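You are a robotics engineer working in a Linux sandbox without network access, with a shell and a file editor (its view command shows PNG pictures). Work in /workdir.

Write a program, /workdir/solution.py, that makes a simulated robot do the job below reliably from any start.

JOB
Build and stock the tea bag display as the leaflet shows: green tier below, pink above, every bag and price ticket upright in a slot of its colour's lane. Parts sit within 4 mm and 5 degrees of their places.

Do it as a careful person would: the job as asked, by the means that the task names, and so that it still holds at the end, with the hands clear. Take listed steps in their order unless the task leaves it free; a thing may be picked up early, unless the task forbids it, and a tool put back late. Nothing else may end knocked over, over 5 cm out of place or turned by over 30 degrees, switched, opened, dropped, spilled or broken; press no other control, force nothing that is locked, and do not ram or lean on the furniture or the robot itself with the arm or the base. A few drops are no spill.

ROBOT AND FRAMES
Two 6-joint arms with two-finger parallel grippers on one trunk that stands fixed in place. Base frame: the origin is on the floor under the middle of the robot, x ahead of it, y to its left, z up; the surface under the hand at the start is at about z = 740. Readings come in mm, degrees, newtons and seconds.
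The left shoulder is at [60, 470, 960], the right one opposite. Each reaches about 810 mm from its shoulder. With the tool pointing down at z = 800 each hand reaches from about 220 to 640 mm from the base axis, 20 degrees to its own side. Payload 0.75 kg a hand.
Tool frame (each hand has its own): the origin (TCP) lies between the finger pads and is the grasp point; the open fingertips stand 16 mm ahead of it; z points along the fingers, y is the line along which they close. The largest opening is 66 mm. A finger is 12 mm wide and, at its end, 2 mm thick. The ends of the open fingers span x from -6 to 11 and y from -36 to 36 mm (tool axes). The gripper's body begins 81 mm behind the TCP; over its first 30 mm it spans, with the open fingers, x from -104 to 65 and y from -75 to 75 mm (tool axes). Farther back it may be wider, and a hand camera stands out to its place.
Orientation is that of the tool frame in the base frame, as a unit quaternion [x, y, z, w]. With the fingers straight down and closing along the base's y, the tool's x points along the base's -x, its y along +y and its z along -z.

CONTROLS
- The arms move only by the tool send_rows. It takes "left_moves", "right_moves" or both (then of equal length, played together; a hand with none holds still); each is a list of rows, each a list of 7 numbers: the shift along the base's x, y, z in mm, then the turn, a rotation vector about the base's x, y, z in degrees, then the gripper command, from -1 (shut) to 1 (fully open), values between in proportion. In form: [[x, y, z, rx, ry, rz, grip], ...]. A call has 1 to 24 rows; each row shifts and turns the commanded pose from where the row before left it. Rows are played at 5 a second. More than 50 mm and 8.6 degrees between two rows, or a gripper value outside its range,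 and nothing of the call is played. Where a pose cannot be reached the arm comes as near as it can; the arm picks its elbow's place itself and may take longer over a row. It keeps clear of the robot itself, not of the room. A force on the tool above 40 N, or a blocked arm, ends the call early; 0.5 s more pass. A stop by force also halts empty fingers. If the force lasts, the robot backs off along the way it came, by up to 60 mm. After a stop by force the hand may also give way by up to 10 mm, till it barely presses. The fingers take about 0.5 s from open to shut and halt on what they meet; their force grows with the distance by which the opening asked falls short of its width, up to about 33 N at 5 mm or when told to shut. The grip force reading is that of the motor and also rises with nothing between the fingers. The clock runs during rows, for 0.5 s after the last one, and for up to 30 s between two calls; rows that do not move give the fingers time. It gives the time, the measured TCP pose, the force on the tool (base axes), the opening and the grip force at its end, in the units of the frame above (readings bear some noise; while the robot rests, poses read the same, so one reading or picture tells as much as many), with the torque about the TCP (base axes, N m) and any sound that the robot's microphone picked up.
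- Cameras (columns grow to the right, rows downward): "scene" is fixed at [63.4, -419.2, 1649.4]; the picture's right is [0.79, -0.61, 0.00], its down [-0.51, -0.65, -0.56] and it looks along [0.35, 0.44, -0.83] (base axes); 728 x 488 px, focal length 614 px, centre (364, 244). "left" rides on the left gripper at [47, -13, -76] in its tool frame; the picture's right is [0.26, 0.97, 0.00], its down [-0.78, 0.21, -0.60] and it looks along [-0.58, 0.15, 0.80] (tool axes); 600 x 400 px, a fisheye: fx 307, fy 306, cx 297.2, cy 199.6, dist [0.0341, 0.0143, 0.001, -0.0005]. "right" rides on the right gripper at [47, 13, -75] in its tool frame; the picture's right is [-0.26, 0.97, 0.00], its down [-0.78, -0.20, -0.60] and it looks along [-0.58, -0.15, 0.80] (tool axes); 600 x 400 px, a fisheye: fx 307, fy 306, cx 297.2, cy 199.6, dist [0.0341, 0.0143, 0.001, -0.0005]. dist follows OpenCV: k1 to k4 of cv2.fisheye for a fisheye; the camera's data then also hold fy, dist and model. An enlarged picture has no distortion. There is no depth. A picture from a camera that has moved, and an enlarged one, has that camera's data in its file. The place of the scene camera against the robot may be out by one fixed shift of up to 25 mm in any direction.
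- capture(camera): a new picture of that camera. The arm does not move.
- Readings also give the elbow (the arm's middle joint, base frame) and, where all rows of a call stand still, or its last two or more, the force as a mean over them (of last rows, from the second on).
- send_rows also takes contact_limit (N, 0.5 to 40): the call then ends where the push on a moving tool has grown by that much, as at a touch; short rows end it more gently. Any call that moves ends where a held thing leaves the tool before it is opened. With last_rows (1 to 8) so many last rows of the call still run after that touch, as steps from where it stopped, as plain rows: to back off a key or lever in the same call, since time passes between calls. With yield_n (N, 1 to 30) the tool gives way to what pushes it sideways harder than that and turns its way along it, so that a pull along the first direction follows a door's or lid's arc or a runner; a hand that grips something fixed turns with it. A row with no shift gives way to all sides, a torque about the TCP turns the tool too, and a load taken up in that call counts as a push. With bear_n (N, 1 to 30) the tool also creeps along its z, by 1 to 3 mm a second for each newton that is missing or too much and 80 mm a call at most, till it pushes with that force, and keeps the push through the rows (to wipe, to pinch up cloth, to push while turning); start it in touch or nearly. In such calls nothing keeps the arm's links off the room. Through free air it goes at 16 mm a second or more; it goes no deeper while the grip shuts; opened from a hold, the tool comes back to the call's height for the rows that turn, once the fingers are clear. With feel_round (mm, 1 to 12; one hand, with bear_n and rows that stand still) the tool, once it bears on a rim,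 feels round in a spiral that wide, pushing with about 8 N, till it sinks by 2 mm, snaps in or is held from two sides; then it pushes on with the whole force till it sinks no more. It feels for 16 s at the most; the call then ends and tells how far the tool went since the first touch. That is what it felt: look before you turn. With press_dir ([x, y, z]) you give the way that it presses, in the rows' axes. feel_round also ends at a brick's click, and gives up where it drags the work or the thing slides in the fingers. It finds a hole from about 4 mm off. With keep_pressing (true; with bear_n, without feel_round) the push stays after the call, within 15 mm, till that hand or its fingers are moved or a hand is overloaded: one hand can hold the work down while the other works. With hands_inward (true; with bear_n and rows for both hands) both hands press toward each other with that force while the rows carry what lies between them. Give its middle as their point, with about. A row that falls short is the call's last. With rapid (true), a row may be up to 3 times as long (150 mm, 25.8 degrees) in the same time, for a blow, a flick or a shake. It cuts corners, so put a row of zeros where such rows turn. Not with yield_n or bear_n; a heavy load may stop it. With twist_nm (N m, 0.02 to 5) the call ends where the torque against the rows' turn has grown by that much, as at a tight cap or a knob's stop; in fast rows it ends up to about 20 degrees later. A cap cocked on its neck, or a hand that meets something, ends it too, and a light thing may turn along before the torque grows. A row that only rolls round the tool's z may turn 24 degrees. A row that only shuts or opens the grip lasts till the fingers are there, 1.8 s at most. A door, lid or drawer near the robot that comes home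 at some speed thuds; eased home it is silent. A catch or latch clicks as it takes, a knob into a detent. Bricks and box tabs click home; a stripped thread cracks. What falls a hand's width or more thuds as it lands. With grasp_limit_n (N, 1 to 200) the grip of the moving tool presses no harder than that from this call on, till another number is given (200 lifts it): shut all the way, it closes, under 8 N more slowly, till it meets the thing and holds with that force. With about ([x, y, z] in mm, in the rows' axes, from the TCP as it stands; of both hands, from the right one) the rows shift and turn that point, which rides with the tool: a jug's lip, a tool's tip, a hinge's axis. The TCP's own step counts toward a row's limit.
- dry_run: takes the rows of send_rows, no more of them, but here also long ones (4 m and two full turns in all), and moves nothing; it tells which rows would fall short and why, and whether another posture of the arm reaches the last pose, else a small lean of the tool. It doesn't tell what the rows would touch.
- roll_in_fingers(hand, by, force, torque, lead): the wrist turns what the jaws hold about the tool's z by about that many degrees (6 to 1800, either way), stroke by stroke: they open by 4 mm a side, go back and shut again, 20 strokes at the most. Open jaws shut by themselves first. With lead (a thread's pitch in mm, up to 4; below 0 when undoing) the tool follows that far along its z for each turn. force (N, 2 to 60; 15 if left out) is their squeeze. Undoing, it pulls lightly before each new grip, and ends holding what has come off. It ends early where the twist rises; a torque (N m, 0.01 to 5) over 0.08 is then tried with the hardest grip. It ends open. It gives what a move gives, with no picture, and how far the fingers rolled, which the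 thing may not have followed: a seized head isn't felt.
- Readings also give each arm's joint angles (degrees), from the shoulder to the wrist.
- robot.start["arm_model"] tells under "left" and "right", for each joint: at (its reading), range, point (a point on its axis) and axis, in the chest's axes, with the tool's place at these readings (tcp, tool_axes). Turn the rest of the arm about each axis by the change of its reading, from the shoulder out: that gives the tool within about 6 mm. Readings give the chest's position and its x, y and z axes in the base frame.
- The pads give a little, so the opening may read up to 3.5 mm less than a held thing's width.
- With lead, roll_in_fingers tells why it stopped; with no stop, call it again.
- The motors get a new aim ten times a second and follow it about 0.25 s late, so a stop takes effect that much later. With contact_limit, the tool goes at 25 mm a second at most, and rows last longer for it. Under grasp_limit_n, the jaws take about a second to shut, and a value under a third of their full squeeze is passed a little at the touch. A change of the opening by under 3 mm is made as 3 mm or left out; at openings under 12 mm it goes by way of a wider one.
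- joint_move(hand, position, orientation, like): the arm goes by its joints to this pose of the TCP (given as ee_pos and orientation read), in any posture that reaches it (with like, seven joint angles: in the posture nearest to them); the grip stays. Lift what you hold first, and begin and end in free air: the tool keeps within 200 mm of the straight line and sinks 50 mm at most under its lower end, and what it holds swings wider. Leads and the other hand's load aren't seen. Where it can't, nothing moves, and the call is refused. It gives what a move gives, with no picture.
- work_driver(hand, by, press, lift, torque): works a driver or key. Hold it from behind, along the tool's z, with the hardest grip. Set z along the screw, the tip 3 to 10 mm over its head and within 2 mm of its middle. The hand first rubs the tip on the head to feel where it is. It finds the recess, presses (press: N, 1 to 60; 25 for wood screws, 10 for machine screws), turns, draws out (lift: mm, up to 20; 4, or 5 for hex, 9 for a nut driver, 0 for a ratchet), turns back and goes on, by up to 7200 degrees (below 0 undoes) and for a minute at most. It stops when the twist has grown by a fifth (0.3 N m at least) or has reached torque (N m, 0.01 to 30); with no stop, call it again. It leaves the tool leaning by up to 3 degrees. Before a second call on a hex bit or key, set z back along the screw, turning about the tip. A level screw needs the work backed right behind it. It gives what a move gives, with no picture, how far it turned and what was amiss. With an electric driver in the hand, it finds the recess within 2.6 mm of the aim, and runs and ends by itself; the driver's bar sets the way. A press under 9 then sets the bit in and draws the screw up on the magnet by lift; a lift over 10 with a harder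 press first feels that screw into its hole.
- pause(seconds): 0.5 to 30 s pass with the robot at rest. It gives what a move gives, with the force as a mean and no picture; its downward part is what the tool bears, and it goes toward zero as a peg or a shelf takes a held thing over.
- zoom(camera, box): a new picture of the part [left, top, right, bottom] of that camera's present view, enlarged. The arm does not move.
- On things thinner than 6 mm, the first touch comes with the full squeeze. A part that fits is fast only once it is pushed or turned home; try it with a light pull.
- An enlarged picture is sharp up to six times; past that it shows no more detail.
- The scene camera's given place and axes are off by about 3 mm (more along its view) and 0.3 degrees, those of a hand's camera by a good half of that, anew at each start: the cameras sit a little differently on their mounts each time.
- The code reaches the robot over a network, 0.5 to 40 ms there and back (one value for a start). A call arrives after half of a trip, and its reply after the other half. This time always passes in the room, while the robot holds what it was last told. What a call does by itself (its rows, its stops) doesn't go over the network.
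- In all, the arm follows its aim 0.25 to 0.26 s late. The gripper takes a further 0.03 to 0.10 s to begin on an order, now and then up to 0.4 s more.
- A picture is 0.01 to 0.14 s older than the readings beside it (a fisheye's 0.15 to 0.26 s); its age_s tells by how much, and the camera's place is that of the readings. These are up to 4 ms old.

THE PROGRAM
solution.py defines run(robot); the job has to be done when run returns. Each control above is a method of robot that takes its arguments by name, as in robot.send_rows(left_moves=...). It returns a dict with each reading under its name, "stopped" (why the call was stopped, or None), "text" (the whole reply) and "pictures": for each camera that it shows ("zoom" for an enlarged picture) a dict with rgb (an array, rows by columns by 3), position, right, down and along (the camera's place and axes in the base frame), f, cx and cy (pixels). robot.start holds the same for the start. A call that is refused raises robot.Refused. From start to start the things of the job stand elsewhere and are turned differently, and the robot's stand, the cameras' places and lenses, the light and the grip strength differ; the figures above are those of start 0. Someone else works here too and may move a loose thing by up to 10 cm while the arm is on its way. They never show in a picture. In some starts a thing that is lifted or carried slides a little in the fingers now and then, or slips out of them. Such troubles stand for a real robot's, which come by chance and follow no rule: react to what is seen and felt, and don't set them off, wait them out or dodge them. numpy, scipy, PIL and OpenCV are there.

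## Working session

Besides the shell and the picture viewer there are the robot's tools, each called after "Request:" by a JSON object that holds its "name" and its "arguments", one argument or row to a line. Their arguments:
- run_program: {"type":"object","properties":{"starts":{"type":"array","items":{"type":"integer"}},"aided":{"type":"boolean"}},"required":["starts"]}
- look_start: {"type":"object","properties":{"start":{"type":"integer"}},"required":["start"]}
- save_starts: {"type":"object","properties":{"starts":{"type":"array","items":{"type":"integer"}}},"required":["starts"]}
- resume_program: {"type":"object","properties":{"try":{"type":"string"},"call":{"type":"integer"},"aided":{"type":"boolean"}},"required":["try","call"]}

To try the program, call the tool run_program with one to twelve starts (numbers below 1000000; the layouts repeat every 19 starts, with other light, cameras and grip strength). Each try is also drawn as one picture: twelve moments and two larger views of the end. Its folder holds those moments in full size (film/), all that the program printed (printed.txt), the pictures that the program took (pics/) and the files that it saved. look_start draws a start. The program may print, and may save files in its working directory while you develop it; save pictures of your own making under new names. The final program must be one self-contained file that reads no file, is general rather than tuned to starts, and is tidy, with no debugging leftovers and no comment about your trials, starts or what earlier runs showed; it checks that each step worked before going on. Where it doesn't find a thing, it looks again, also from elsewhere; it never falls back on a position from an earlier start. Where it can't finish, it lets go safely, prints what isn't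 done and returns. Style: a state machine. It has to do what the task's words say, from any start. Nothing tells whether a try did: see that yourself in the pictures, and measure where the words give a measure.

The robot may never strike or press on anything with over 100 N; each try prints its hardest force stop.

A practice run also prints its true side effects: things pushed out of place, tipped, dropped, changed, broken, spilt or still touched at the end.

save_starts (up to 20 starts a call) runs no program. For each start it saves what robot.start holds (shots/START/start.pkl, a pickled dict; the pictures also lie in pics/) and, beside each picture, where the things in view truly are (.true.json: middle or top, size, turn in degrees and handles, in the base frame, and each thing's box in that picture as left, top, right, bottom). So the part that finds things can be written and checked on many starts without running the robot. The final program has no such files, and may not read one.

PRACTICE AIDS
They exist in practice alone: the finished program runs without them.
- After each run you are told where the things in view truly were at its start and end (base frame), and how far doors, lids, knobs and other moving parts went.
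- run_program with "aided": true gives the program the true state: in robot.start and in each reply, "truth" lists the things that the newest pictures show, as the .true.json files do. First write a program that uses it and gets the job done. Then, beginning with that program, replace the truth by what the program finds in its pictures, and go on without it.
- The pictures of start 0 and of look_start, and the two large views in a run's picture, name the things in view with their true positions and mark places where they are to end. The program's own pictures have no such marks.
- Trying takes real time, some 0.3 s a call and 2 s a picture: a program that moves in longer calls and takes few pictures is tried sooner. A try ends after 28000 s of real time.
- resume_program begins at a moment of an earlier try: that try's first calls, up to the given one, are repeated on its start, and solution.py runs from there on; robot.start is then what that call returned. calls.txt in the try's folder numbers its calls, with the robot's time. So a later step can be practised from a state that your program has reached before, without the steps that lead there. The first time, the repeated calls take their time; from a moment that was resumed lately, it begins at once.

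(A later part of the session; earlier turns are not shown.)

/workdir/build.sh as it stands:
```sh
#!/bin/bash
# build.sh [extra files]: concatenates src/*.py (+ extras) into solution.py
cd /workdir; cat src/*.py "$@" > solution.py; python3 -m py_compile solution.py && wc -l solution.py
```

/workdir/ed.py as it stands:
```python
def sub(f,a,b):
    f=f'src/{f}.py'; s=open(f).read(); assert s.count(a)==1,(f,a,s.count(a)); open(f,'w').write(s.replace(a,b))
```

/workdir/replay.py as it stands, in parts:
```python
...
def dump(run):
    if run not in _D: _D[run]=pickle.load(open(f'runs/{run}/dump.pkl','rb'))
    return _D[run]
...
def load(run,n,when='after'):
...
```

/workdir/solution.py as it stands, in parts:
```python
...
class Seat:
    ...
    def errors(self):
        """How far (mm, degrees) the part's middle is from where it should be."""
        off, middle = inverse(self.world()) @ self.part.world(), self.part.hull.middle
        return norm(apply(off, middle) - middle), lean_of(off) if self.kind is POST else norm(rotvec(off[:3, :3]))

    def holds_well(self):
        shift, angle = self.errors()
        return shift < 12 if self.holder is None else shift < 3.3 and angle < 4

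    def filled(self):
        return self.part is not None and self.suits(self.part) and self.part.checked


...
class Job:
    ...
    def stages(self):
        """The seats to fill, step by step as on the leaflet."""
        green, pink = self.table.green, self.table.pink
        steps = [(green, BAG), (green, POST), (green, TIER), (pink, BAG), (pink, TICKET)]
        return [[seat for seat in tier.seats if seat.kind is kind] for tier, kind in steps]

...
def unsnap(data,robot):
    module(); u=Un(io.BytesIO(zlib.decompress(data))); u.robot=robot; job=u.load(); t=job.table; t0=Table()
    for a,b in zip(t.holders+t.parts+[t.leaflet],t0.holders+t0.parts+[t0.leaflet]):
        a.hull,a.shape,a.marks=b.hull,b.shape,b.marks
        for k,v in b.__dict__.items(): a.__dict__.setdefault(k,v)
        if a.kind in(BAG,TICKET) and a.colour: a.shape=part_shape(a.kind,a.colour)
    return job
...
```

```bash
cd /workdir && ls runs/031_start137 | grep -v "^L" ; cat runs/031_start137/printed.txt | tail -20; grep -n "tea bag" runs/031_start137/log.txt | tail -50 | cut -c1-170
```

```text
calls.txt
dump.pkl
film
film.png
log.txt
pics
printed.txt
solution.py
Not done: pink tier's bags (5 of 6 in place)
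21:   look 6 c25 0.1s hand [ 0.9 -1.4 -0.2 -0.2  0.   0.8] all [456 515] BAD yellow tea bag[10 19]
102:TASK right red tea bag from [ 442.2 -274.4  746. ] to [404.   68.5 762.5] Grip(tilt=22, camera_above=True, offset=0) cost 4.5 t=189.6
128:TASK left blue tea bag from [455.3 196.2 746. ] to [405.1 -97.  762.5] Grip(tilt=34, camera_above=True, offset=0) cost 5.0 t=231.3
156:TASK left yellow tea bag from [318.5 211.1 746. ] to [404.7 -14.1 762.5] Grip(tilt=15, camera_above=True, offset=0) cost 4.0 t=282.1
158:   look 34 c158 0.1s hand [-0.3 -0.2 -1.5 -0.1  0.  -0.2] all [269 307] part [38 50] seat [-1.5  0.1  0.  -0.  -0.4 -0.1] BAD red tea bag[ 8 26]
178:TASK left blue tea bag from [411.  200.2 746.1] to [355.2 -97.4 762.5] Grip(tilt=22, camera_above=True, offset=0) cost 4.9 t=319.7
191:   look 40 c186 0.3s hand [-0.   0.5 -0.2  0.1  0.  -0.1] all [400 447] part [21 23] inhand [-0.  -0.4  1.4 -0.1 -0.  -0. ] sd [0.5 0.9 0.4] BAD blue tea bag[13 35]
199:   look 41 c192 0.1s hand [ 0.1 -0.3 -0.4 -0.1 -0.1 -0.1] all [369 418] part [46 51] seat [-1.2 -0.3  0.   0.   0.  -0.1] BAD blue tea bag[17 29]
200:TASK left yellow tea bag from [502.5 189.6 746. ] to [354.9 -14.4 762.5] Grip(tilt=15, camera_above=True, offset=0) cost 4.0 t=356.9
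213:   look 44 c205 0.3s hand [ 0.2  0.3  0.5 -0.1 -0.1 -0.1] all [384 445] part [21 30] inhand [-0.1 -0.7  3.2 -0.1 -0.  -0.1] sd [0.5 0.8 0.4] BAD red tea bag[ 7 19]
221:   look 45 c211 0.1s hand [-0.  -0.   0.4 -0.  -0.1 -0.1] all [358 419] part [30 51] seat [-0.7  0.3  0.  -0.   0.1 -0.1] BAD yellow tea bag[30 51]
222:TASK right red tea bag from [ 303.8 -275.6  746. ] to [354.4  68.6 762.5] Grip(tilt=15, camera_above=True, offset=0) cost 4.8 t=395.1
281:   look 56 c268 0.4s hand [ 0.  -0.6 -0.9  0.  -0.1  0. ] all [410 499] part [19 29] inhand [-0.  -1.7  2.2 -0.8  0.3 -0. ] sd [0.4 0.4 0.5] BAD yellow tea bag[17 30]
331:   look 64 c313 0.4s hand [-0.1  0.5  0.1  0.2  0.2  0.1] all [341 376] part [19 21] inhand [ 0.  -1.9 -3.4 -0.4  0.2 -0. ] sd [0.6 0.5 1.1] BAD yellow tea bag[ 6 18]
376:TASK right yellow tea bag from [ 489.8 -275.   746.1] to [404.5 -13.2 901.1] Grip(tilt=22, camera_above=True, offset=0) cost 3.9 t=710.6
400:TASK right blue tea bag from [ 350.3 -272.6  746. ] to [405.1 -96.  900.7] Grip(tilt=15, camera_above=True, offset=0) cost 3.8 t=751.7
423:   look 81 c403 0.3s hand [ 0.1  0.2 -0.2  0.2 -0.2  0.1] all [228 264] part [17 35] seat [-1.2  1.6  0.  -0.  -0.3  0.2] BAD blue tea bag[17 35]
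424:TASK left red tea bag from [364.6 207.3 746.2] to [403.7  70.  901. ] Grip(tilt=22, camera_above=True, offset=0) cost 3.2 t=790.5
439:   look 84 c419 0.3s hand [-0.6 -0.2 -0.5 -0.1 -0.  -0.1] all [166 233] part [20 34] inhand [-0.2 -0.   3.1 -0.3  0.  -0. ] sd [0.5 0.8 0.4] BAD red tea bag[20 34] re
448:TASK left red tea bag from [548.1 185.6 746.1] to [354.3  70.1 900.9] Grip(tilt=15, camera_above=True, offset=0) cost 3.3 t=835.2
450:   look 86 c429 0.3s hand [-0.4 -0.4 -0.1 -0.2 -0.1 -0. ] all [211 307] part [17 48] seat [ 1.3  0.4  0.1 -0.1  0.3  0.1] BAD pink tier[ 2 17] red tea bag[17 48] red 
470:TASK right yellow tea bag from [ 396.4 -273.6  746.1] to [354.9 -12.8 900.6] Grip(tilt=22, camera_above=True, offset=0) cost 3.6 t=873.2
483:   look 92 c457 0.4s hand [ 0.3  0.1  0.3  0.2 -0.3 -0. ] all [239 295] part [41 48] inhand [-0.1  0.4  1.5  0.1  0.   0. ] sd [0.5 0.9 0.4] BAD red tea bag[ 7 13]
493:TASK right blue tea bag from [ 534.6 -276.2  746.1] to [355.3 -95.9 900.4] Grip(tilt=15, camera_above=True, offset=0) cost 3.3 t=913.5
```

```bash
cd /workdir && cat replay.py py; cat > t_err2.py <<'EOF'
import sys,pickle
run=sys.argv[1]
src=open(f'runs/{run}/solution.py').read()
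import types,os
os.chdir('/tmp')
m=types.ModuleType('solution'); sys.modules['solution']=m; exec(src,m.__dict__); os.chdir('/workdir')
D=pickle.load(open(f'runs/{run}/dump.pkl','rb'))
import numpy as np
class R: start=D['start']; Refused=Exception
last=None
for n,name,data in D['snaps']:
    if name not in('approach','inspect'): continue
    job=m.unsnap(data,R())
    row=[]
    for st in (0,3):
        for seat in job.stages()[st]:
            row.append('%.1f/%.1f'%seat.errors() if seat.part else '   -   ')
    print(n,name[:4],' '.join(row))
EOF
python3 t_err2.py 031_start137 | tail -14; echo; python3 t_err2.py 031_start141 | tail -24
```

```text
"""rebuilds the belief and the view of one look of a run"""
from dev import *
exec(src())
np.set_printoptions(suppress=True,linewidth=220,precision=2)
def six(a): return np.r_[a[:3,3],rotvec(a[:3,:3])]
class Stub:
    Refused=Exception
    def __init__(s,st): s.start=st
_D={}
def dump(run):
    if run not in _D: _D[run]=pickle.load(open(f'runs/{run}/dump.pkl','rb'))
    return _D[run]
def picfile(run,n):
    fs=sorted((f for f in glob.glob(f'runs/{run}/pics/*.png') if not os.path.basename(f).startswith('000') and ('left' in f or 'right' in f)),key=lambda f:int(os.path.basename(f).split('_')[0]))
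    return fs[n]
def load(run,n,when='after'):
    D=dump(run); L=D['looks'][n]; st=D.get('start') or pickle.load(open(f'shots/{int(run.split("start")[1])%19}/start.pkl','rb'))
    job=Job(Stub(st)); B=job.belief; states,cov=L[when]
    for a,q in zip(job.arms,L['joints']): a.joints=q
    B.restore(([(s,None if p is None else B.bodies[p]) for s,p in states],cov.astype(float)))
    for b,f,name in zip(B.bodies,L['found'],L['names']):
        b.found=f
        if isinstance(b,Thing) and b.kind in (BAG,TICKET) and name.split()[0] in TAGS: b.colour=name.split()[0]; b.shape=part_shape(b.kind,b.colour)
    arm=job.arms[HANDS.index(L['side'])]; arm.mount,arm.gains,arm.opening=L['mount'],L['gains'],L['opening']
    job.table.view=View(loadpic(picfile(run,n)),arm.gains,arm.camera,np.eye(4))
    job.table.tallies=collections.defaultdict(lambda:np.zeros(2,int))
    return job,arm,(B.bodies[L['part']] if L['part'] is not None else None)
def show(job,things=None,k=3,box=None,dots=True):
    t=job.table; es=[Edges(t.view,b,job.belief.solids()) for b in (things or t.targets(t.view))]; es=[e for e in es if len(e.points)]
    for e in es: e.search(1.5)
    im=overlay(t.view,es if dots else [],k)
    return im if box is None else im[box[1]*k:box[3]*k,box[0]*k:box[2]*k]
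def seated(job,arm,part):
    t=job.table
    for p in t.parts+t.holders:
        p.seat=None
        for s in p.seats: s.part=None
    for p in t.parts+t.holders:
        if isinstance(p.parent,Thing): p.sit_on(min((s for s in p.parent.seats if s.kind is p.kind),key=lambda s:norm(s.place[:3,3]-p.pose[:3,3])))
    arm.load=part if part is not None and part.parent is arm.hand else None
def runs(args): return sum((sorted(os.path.basename(p) for p in glob.glob(f'runs/{a}*')) for a in args),[])
#!/bin/bash
rm -f /tmp/m.png; cd /workdir; PYTHONPATH=/workdir:$PYTHONPATH python3 "$@"
Traceback (most recent call last):
  File "/workdir/t_err2.py", line 13, in <module>
    job=m.unsnap(data,R())
  File "<string>", line 2088, in unsnap
ModuleNotFoundError: No module named '<run_path>'
Traceback (most recent call last):
  File "/workdir/t_err2.py", line 13, in <module>
    job=m.unsnap(data,R())
  File "<string>", line 2088, in unsnap
ModuleNotFoundError: No module named '<run_path>'
```

```bash
cd /workdir && sed -i "s/m=types.ModuleType('solution'); sys.modules\['solution'\]=m;/m=types.ModuleType('<run_path>'); sys.modules['<run_path>']=m;/" t_err2.py && python3 t_err2.py 031_start137 | tail -14; echo; python3 t_err2.py 031_start141 | tail -24
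```

```text
277 appr 1.1/0.1 1.0/0.6 2.1/1.0 0.8/0.6 0.8/0.8 1.3/0.5    -       -       -       -       -       -   
300 appr 1.2/0.1 1.0/0.6 2.2/1.0 0.9/0.5 0.9/0.8 1.3/0.5    -       -       -       -       -       -   
321 insp 1.2/0.1 1.0/0.5 2.1/0.7 0.9/0.5 0.9/0.8 1.2/0.3    -       -       -       -       -       -   
333 appr 1.5/0.5 1.3/1.5 2.0/0.8 1.7/0.3 1.0/0.6 1.2/0.5    -       -       -       -       -       -   
360 appr 1.5/0.5 1.4/1.5 2.2/0.8 1.7/0.3 1.0/0.6 1.2/0.5    -       -       -       -       -       -   
382 appr 1.5/0.5 1.4/1.5 2.1/0.8 1.7/0.3 1.0/0.6 1.1/0.5    -    0.4/0.5    -       -       -       -   
403 appr 1.5/0.5 1.4/1.5 2.1/0.8 1.7/0.3 0.9/0.6 1.1/0.5    -    0.4/0.5 2.3/1.6    -       -       -   
425 appr 1.5/0.4 1.4/1.5 2.2/0.8 1.7/0.3 0.9/0.6 1.1/0.5 1.1/0.4 0.4/0.6 2.3/1.7    -       -       -   
444 appr 1.5/0.4 1.4/1.5 2.1/0.8 1.7/0.3 0.9/0.6 1.1/0.5 1.6/1.2 0.4/0.7 2.2/1.6 0.7/1.2    -       -   
464 appr 1.4/0.4 1.4/1.5 2.2/0.8 1.7/0.3 0.9/0.6 1.1/0.5 1.6/1.2 0.4/0.7 2.2/1.6 0.9/1.0 1.5/0.5    -   
483 appr 1.4/0.4 1.4/1.5 2.2/0.8 1.7/0.3 0.9/0.6 1.1/0.5 1.6/1.3 0.5/0.7 2.7/0.7 0.9/1.0 1.5/0.5 0.7/1.4
510 appr 1.4/0.4 1.4/1.5 2.2/0.8 1.7/0.3 0.9/0.6 1.1/0.5 1.6/1.2 0.8/0.6 3.3/0.7 0.9/0.9 1.5/0.5 1.8/1.3
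536 appr 1.4/0.4 1.4/1.5 2.2/0.8 1.7/0.3 0.9/0.6 1.1/0.5 2.2/0.7 0.8/0.6 3.3/0.7 1.2/0.5 1.5/0.5 1.8/1.3
559 insp 1.4/0.4 1.4/1.5 2.2/0.8 1.7/0.3 0.9/0.6 1.1/0.5 2.0/0.8 1.4/0.4 3.3/0.7 1.2/0.4 1.4/0.2 1.8/1.3

48 appr    -       -       -       -       -       -       -       -       -       -       -       -   
63 appr    -       -       -       -       -       -       -       -       -       -       -       -   
94 appr    -       -       -       -       -       -       -       -       -       -       -       -   
118 appr 2.0/0.3    -       -       -       -       -       -       -       -       -       -       -   
138 appr 2.0/0.4 1.0/0.8    -       -       -       -       -       -       -       -       -       -   
161 appr 2.1/0.4 0.9/1.1 1.1/0.9    -       -       -       -       -       -       -       -       -   
179 appr 2.1/0.4 0.9/1.0 2.0/0.7    -       -    1.2/0.5    -       -       -       -       -       -   
199 appr 2.0/0.4 1.6/0.6 1.9/0.7    -    1.8/0.9 1.2/0.5    -       -       -       -       -       -   
221 appr 2.0/0.4 1.6/0.6 1.9/0.7 1.4/0.3 1.8/1.1 1.1/0.4    -       -       -       -       -       -   
243 appr 2.0/0.7 1.6/0.6 1.9/0.7 1.4/0.3 1.8/1.1 1.1/0.4    -       -       -       -       -       -   
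265 appr 2.0/0.6 1.9/0.7 2.0/0.7 1.4/0.3 1.7/1.0 1.1/0.4    -       -       -       -       -       -   
287 appr 2.0/0.6 2.0/0.7 2.0/0.7 1.5/0.4 1.7/1.0 1.1/0.4    -       -       -       -       -       -   
311 insp 2.0/0.6 2.0/0.7 1.8/0.6 1.5/0.3 1.7/1.0 1.3/0.6    -       -       -       -       -       -   
322 appr 1.8/1.0 3.1/1.4 2.1/0.4 2.0/0.4 1.2/0.9 1.6/0.7    -       -       -       -       -       -   
344 appr 1.8/1.0 3.4/1.3 2.1/0.4 2.1/0.4 1.2/1.0 1.6/0.7    -       -       -       -       -       -   
366 appr 1.8/1.0 3.4/1.3 2.1/0.4 2.0/0.4 1.2/0.9 1.6/0.7    -    1.7/0.5    -       -       -       -   
386 appr 1.8/1.0 3.4/1.3 2.1/0.4 2.0/0.4 1.2/0.9 1.6/0.7 1.4/0.7 1.6/0.5    -       -       -       -   
409 appr 1.8/1.0 3.4/1.3 2.1/0.4 2.0/0.4 1.2/0.9 1.6/0.7 1.3/0.7 1.7/0.5 1.2/0.6    -       -       -   
428 appr 1.8/1.0 3.4/1.3 2.1/0.4 2.0/0.4 1.2/0.9 1.6/0.7 1.2/0.8 1.7/0.5 1.1/0.5    -    0.7/0.7    -   
448 appr 1.8/1.0 3.4/1.3 2.1/0.4 2.0/0.4 1.2/1.0 1.6/0.7 1.2/0.8 1.7/0.5 0.9/0.3    -    0.7/0.7 1.2/1.2
470 appr 1.8/1.0 3.4/1.3 2.0/0.4 2.0/0.4 1.2/0.9 1.6/0.7 1.8/0.6 1.7/0.5 0.9/0.2 0.7/0.8 0.8/0.7 1.3/1.3
496 appr 1.8/1.0 3.4/1.3 2.0/0.4 2.0/0.4 1.2/0.9 1.6/0.7 1.9/0.5 1.7/0.5 1.2/0.4 0.8/0.8 0.8/0.7 1.2/1.5
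520 appr 1.8/1.0 3.4/1.3 2.0/0.4 2.0/0.4 1.2/0.9 1.6/0.7 2.0/0.4 1.7/0.5 1.2/0.4 1.7/0.5 0.8/0.7 1.2/1.5
543 insp 1.8/1.0 3.4/1.3 2.0/0.4 2.0/0.4 1.2/0.9 1.6/0.7 2.1/0.3 1.8/0.4 1.2/0.4 1.7/0.5 1.2/0.3 1.2/1.5
```

```bash
cd /workdir && grep -h measure runs/031_*/log.txt | awk '{print}' | cut -c1-100 | sort -k6 | head -50; grep -n -B12 -A25 '^!' runs/031_start143/log.txt | cut -c1-200 | head -70
```

```text
   measure blue price ticket foot change [ 0. -2.  0.] kept 1.6s
   measure yellow price ticket foot change [ 0.6 -1.   1. ] kept 1.5s
   measure yellow price ticket foot change [ 0.8 -1.   2. ] kept 1.5s
   measure yellow price ticket foot change [-0.  1.  0.] kept 1.5s
   measure blue price ticket foot change [-0.  3.  0.] kept 1.4s
   measure blue price ticket foot change [-0.1  1.  -1. ] kept 1.5s
   measure blue price ticket foot change [-0.4  1.   1. ] kept 1.4s
   measure yellow price ticket foot change [-0.4  3.   1. ] kept 1.4s
   measure yellow price ticket foot change [-0.4  3.   1. ] kept 1.5s
   measure red price ticket foot change [-0.4  4.   1. ] ADOPTED 1.5s
   measure blue price ticket foot change [-0.5  1.   0. ] kept 1.5s
   measure red price ticket foot change [-0.5  1.   0. ] kept 1.5s
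   measure red price ticket foot change [-0.5  1.   0. ] kept 1.5s
   measure red price ticket foot change [-0.5  3.   0. ] kept 1.5s
   measure red price ticket foot change [-0.5  3.   0. ] kept 1.5s
   measure blue price ticket foot change [-0.6  3.  -1. ] kept 1.5s
   measure red price ticket foot change [-0.6  3.  -1. ] kept 1.5s
   measure red price ticket foot change [-1.  1.  0.] kept 1.4s
   measure red price ticket foot change [-1.  2.  0.] kept 1.4s
   measure blue price ticket foot change [-1.1  0.  -1. ] kept 1.4s
   measure blue price ticket foot change [-1.3  0.  -2. ] kept 1.4s
   measure blue price ticket foot change [-1.3  2.  -2. ] kept 1.4s
   measure red price ticket foot change [-1.4  2.  -3. ] kept 1.5s
   measure blue price ticket foot change [-2.5  0.1 -4. ] kept 1.4s
   measure red price ticket foot change [-4.3 -4.8 -6. ] ADOPTED 1.5s
   measure red price ticket foot change [0.6 0.  1. ] kept 1.5s
   measure blue price ticket foot change [0.6 1.  1. ] kept 1.4s
   measure red price ticket foot change [0.6 2.  1. ] kept 1.5s
   measure yellow price ticket foot change [0.6 2.  1. ] kept 1.6s
   measure blue price ticket foot change [0.6 3.  1. ] kept 1.5s
   measure yellow price ticket foot change [0.6 3.  1. ] kept 1.5s
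   measure red price ticket foot change [1. 2. 0.] kept 1.5s
   measure blue price ticket foot change [1.1 1.  1. ] kept 1.5s
   measure yellow price ticket foot change [1.1 2.  1. ] kept 1.5s
   measure yellow price ticket foot change [1.3 0.  2. ] kept 1.5s
   measure yellow price ticket foot change [1.3 1.  2. ] kept 1.5s
   measure yellow price ticket foot change [1.3 2.  2. ] kept 1.4s
   measure red price ticket foot change [1.3 3.  2. ] kept 1.5s
   measure yellow price ticket foot change [1.8 0.  2. ] kept 1.5s
   measure yellow price ticket foot change [2.5 1.1 4. ] kept 1.4s
   measure red price ticket foot change [3.1 5.1 5. ] ADOPTED 1.5s
113-   look 26 c117 0.3s hand [ 0.  -0.   0.2 -0.   0.2 -0.2] all [339 451] part [17 26] inhand [-0.1  1.8 -0.9  0.3 -0.   0. ] sd [0.5 0.9 0.5] BAD yellow tea bag[17 48]
114-  carry c117
115-   move c120 l by [ -71.8 -312.6   18.3] off [ 1.1 -0.3  0.3  0.1 -0.3  0.3] f [-10.3  12.1  -0.4] o 7.4 
116-  align c120
117-   look 27 c121 0.2s hand [ 0.2  0.6 -0.   0.1  0.2 -0. ] all [301 352] part [ 9 13] inhand [-0.   2.4 -6.3  0.3 -0.   0. ] sd [0.8 1.6 1.2] 
118-   move c122 l by [-1.8 -0.4 -5.2] off [ 0.2  0.3 -2.6  0.2 -0.   0. ] f [ 12.8 -14.6  -3.2] o 7.4 
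119-  insert c122
120-   move c123 l by [ -0.1  -0.3 -12. ] off [ 2.8 -1.   9.8 -1.  -0.1  0.4] f [ 5.6 -4.6  7.8] o 7.6 
121-  unjam c123
122-   move c124 l by [-2.8  1.1 14.8] off [-0.5  0.5 -1.7  0.   0.2 -0.3] f [ 2.5 -2.4 -3.9] o 7.6 
123-  align c124
124-   look 28 c125 0.2s hand [-0.  -0.1 -0.1  0.   0.1  0. ] all [312 369] part [ 9 14] inhand [-0.   2.8 -6.  -2.2 -0.   0. ] sd [0.8 7.1 1.1] 
125:!Trouble('the left arm cannot reach')
126-  recover c125
127-  turn_back c126
128-  carry c126
129-   move c129 l by [ 74.4 311.8 -15.6] off [ 1.7  0.8  2.1 -0.3 -0.2  0.2] f [ 1.  -0.1  2.9] o 7.6 
130-  align c129
131-   look 29 c130 0.3s hand [ 0.2  0.3 -0.  -0.   0.2 -0.1] all [360 437] part [14 15] inhand [-0.   3.1 -5.6 -3.2  0.   0.1] sd [0.8 5.9 0.9] BAD yellow tea bag[18 43]
132-   move c131 l by [ -2.   -1.5 -12.6] off [ 0.6  0.2  0.  -0.1 -0.2 -0.3] f [-1.5  1.2  2.6] o 7.4 
133-  insert c131
134-   move c132 l by [ -0.6  -0.2 -12. ] off [ 0.1 -0.8  0.8 -0.  -0.3 -0.3] f [0.8 0.1 2.5] o 7.4 
135-   move c133 l by [ -0.    0.8 -11.8] off [ 0.4  0.4  0.4  0.1  0.  -0.1] f [-1.1  1.3  4. ] o 7.4 
136-  release c133
137-   move c135 l by [ 0.  0. 35.] off [-0.3 -0.2  0.7 -0.1  0.3  0.1] f [ 1.7 -0.3 -3.7] o 28.4 
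138-  verify c135
139-   look 30 c136 0.3s hand [-0.   0.2 -0.   0.1  0.1 -0.1] all [367 431] part [23 36] seat [-1.1  0.5  0.  -0.  -0.4  0.2] 
140-TASK left blue tea bag from [469.7 193.8 746. ] to [392.8  49.2 762.5] Grip(tilt=15, camera_above=True, offset=0) cost 3.7 t=256.5
141-   move c138 l by [-47.9   0.7  -9.4] off [-0.4 -0.5  1.6 -0.1 -0.2 -0.3] f [ 3.8 -0.7 -3.9] o 28.4 
142-   look 31 c139 0.1s hand [-0.4  0.3 -1.5 -0.   0.1 -0.2] all [361 373] part [36 40] seat [-0.4  0.1  0.  -0.  -0.1  0.1] 
143-  grasp c139
144-   move c140 l by [  0.7   0.4 -35. ] off [ 1.3 -0.4  1.   0.  -0.3 -0.1] f [-0.6  0.2  2.3] o 28.4 
145-   opening 7.6 18.9
146-  lift c141
147-   move c142 l by [ 0.  0. 35.] off [0.2 0.3 0.1 0.3 0.2 0.1] f [-0.8 -0.2 -3.7] o 7.6 
148-   look 32 c143 0.1s hand [-0.3 -0.1  0.1 -0.   0.2 -0.1] all [382 389] part [23 25] inhand [-0.1 -0.8  0.5 -0.  -0.  -0. ] sd [0.5 0.9 0.4] 
149-  carry c143
150-   move c146 l by [ -78.3 -145.4   15. ] off [ 1.1  0.3  1.1 -0.2 -0.3  0. ] f [ 0.  -0.5  2.7] o 7.6 
```

```bash
cd /workdir && python3 brief.py 031 | cut -c1-200 | head -70; cat exp5.py
```

```text
_lift5=Job.lift
def lift5(s):
    r=_lift5(s)
    return s.examine if s.task.part.kind is TICKET else r
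Job.lift=lift5Traceback (most recent call last):
  File "/workdir/brief.py", line 2, in <module>
    L=open(f'runs/{sys.argv[1]}/log.txt').read().split('\n'); out=[]; st=''
      ~~~~^^^^^^^^^^^^^^^^^^^^^^^^^^^^^^^
FileNotFoundError: [Errno 2] No such file or directory: 'runs/031/log.txt'
```

```bash
cd /workdir && rm -f held_a.pkl held_b.pkl && cp -r src old/src_ctx9 && python3 - <<'EOF'
from ed import sub
sub('c_parts','''    def holds_well(self):
        shift, angle = self.errors()
        return shift < 12 if self.holder is None else shift < 3.3 and angle < 4
''','''    def holds_well(self, share=0.82):
        """Whether the part is within this share of the 4 mm and 5 degrees that are allowed."""
        shift, angle = self.errors()
        return shift < 12 if self.holder is None else shift < 4 * share and angle < 5 * share
''')
sub('g_job','seat.filled() and seat.holds_well() for seat in seats','seat.filled() and seat.holds_well(1) for seat in seats')
EOF
./build.sh dbg.py && wc -l solution.py && df -h /workdir | tail -1 && cat src/a_base.py | head -30
```

```text
2110 solution.py
2110 solution.py
/dev/vda        252G   13G   69G  16% /
"""Builds and stocks the two-tier tea bag display with a two-armed robot."""
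import functools
import itertools
from dataclasses import dataclass, replace

import cv2
import numpy as np
from scipy.optimize import linear_sum_assignment
from scipy.spatial.transform import Rotation

UP = np.array([0.0, 0.0, 1.0])
HANDS = ("left", "right")


# ---------------------------------------------------------------- poses

def turn(axis, degrees):
    c, s = np.cos(np.radians(degrees)), np.sin(np.radians(degrees))
    if axis == "x":
        return np.array([[1, 0, 0], [0, c, -s], [0, s, c]])
    if axis == "y":
        return np.array([[c, 0, s], [0, 1, 0], [-s, 0, c]])
    return np.array([[c, -s, 0], [s, c, 0], [0, 0, 1]])


def from_rotvec(degrees):
    return Rotation.from_rotvec(degrees, degrees=True).as_matrix()


def rotvec(rot):
```

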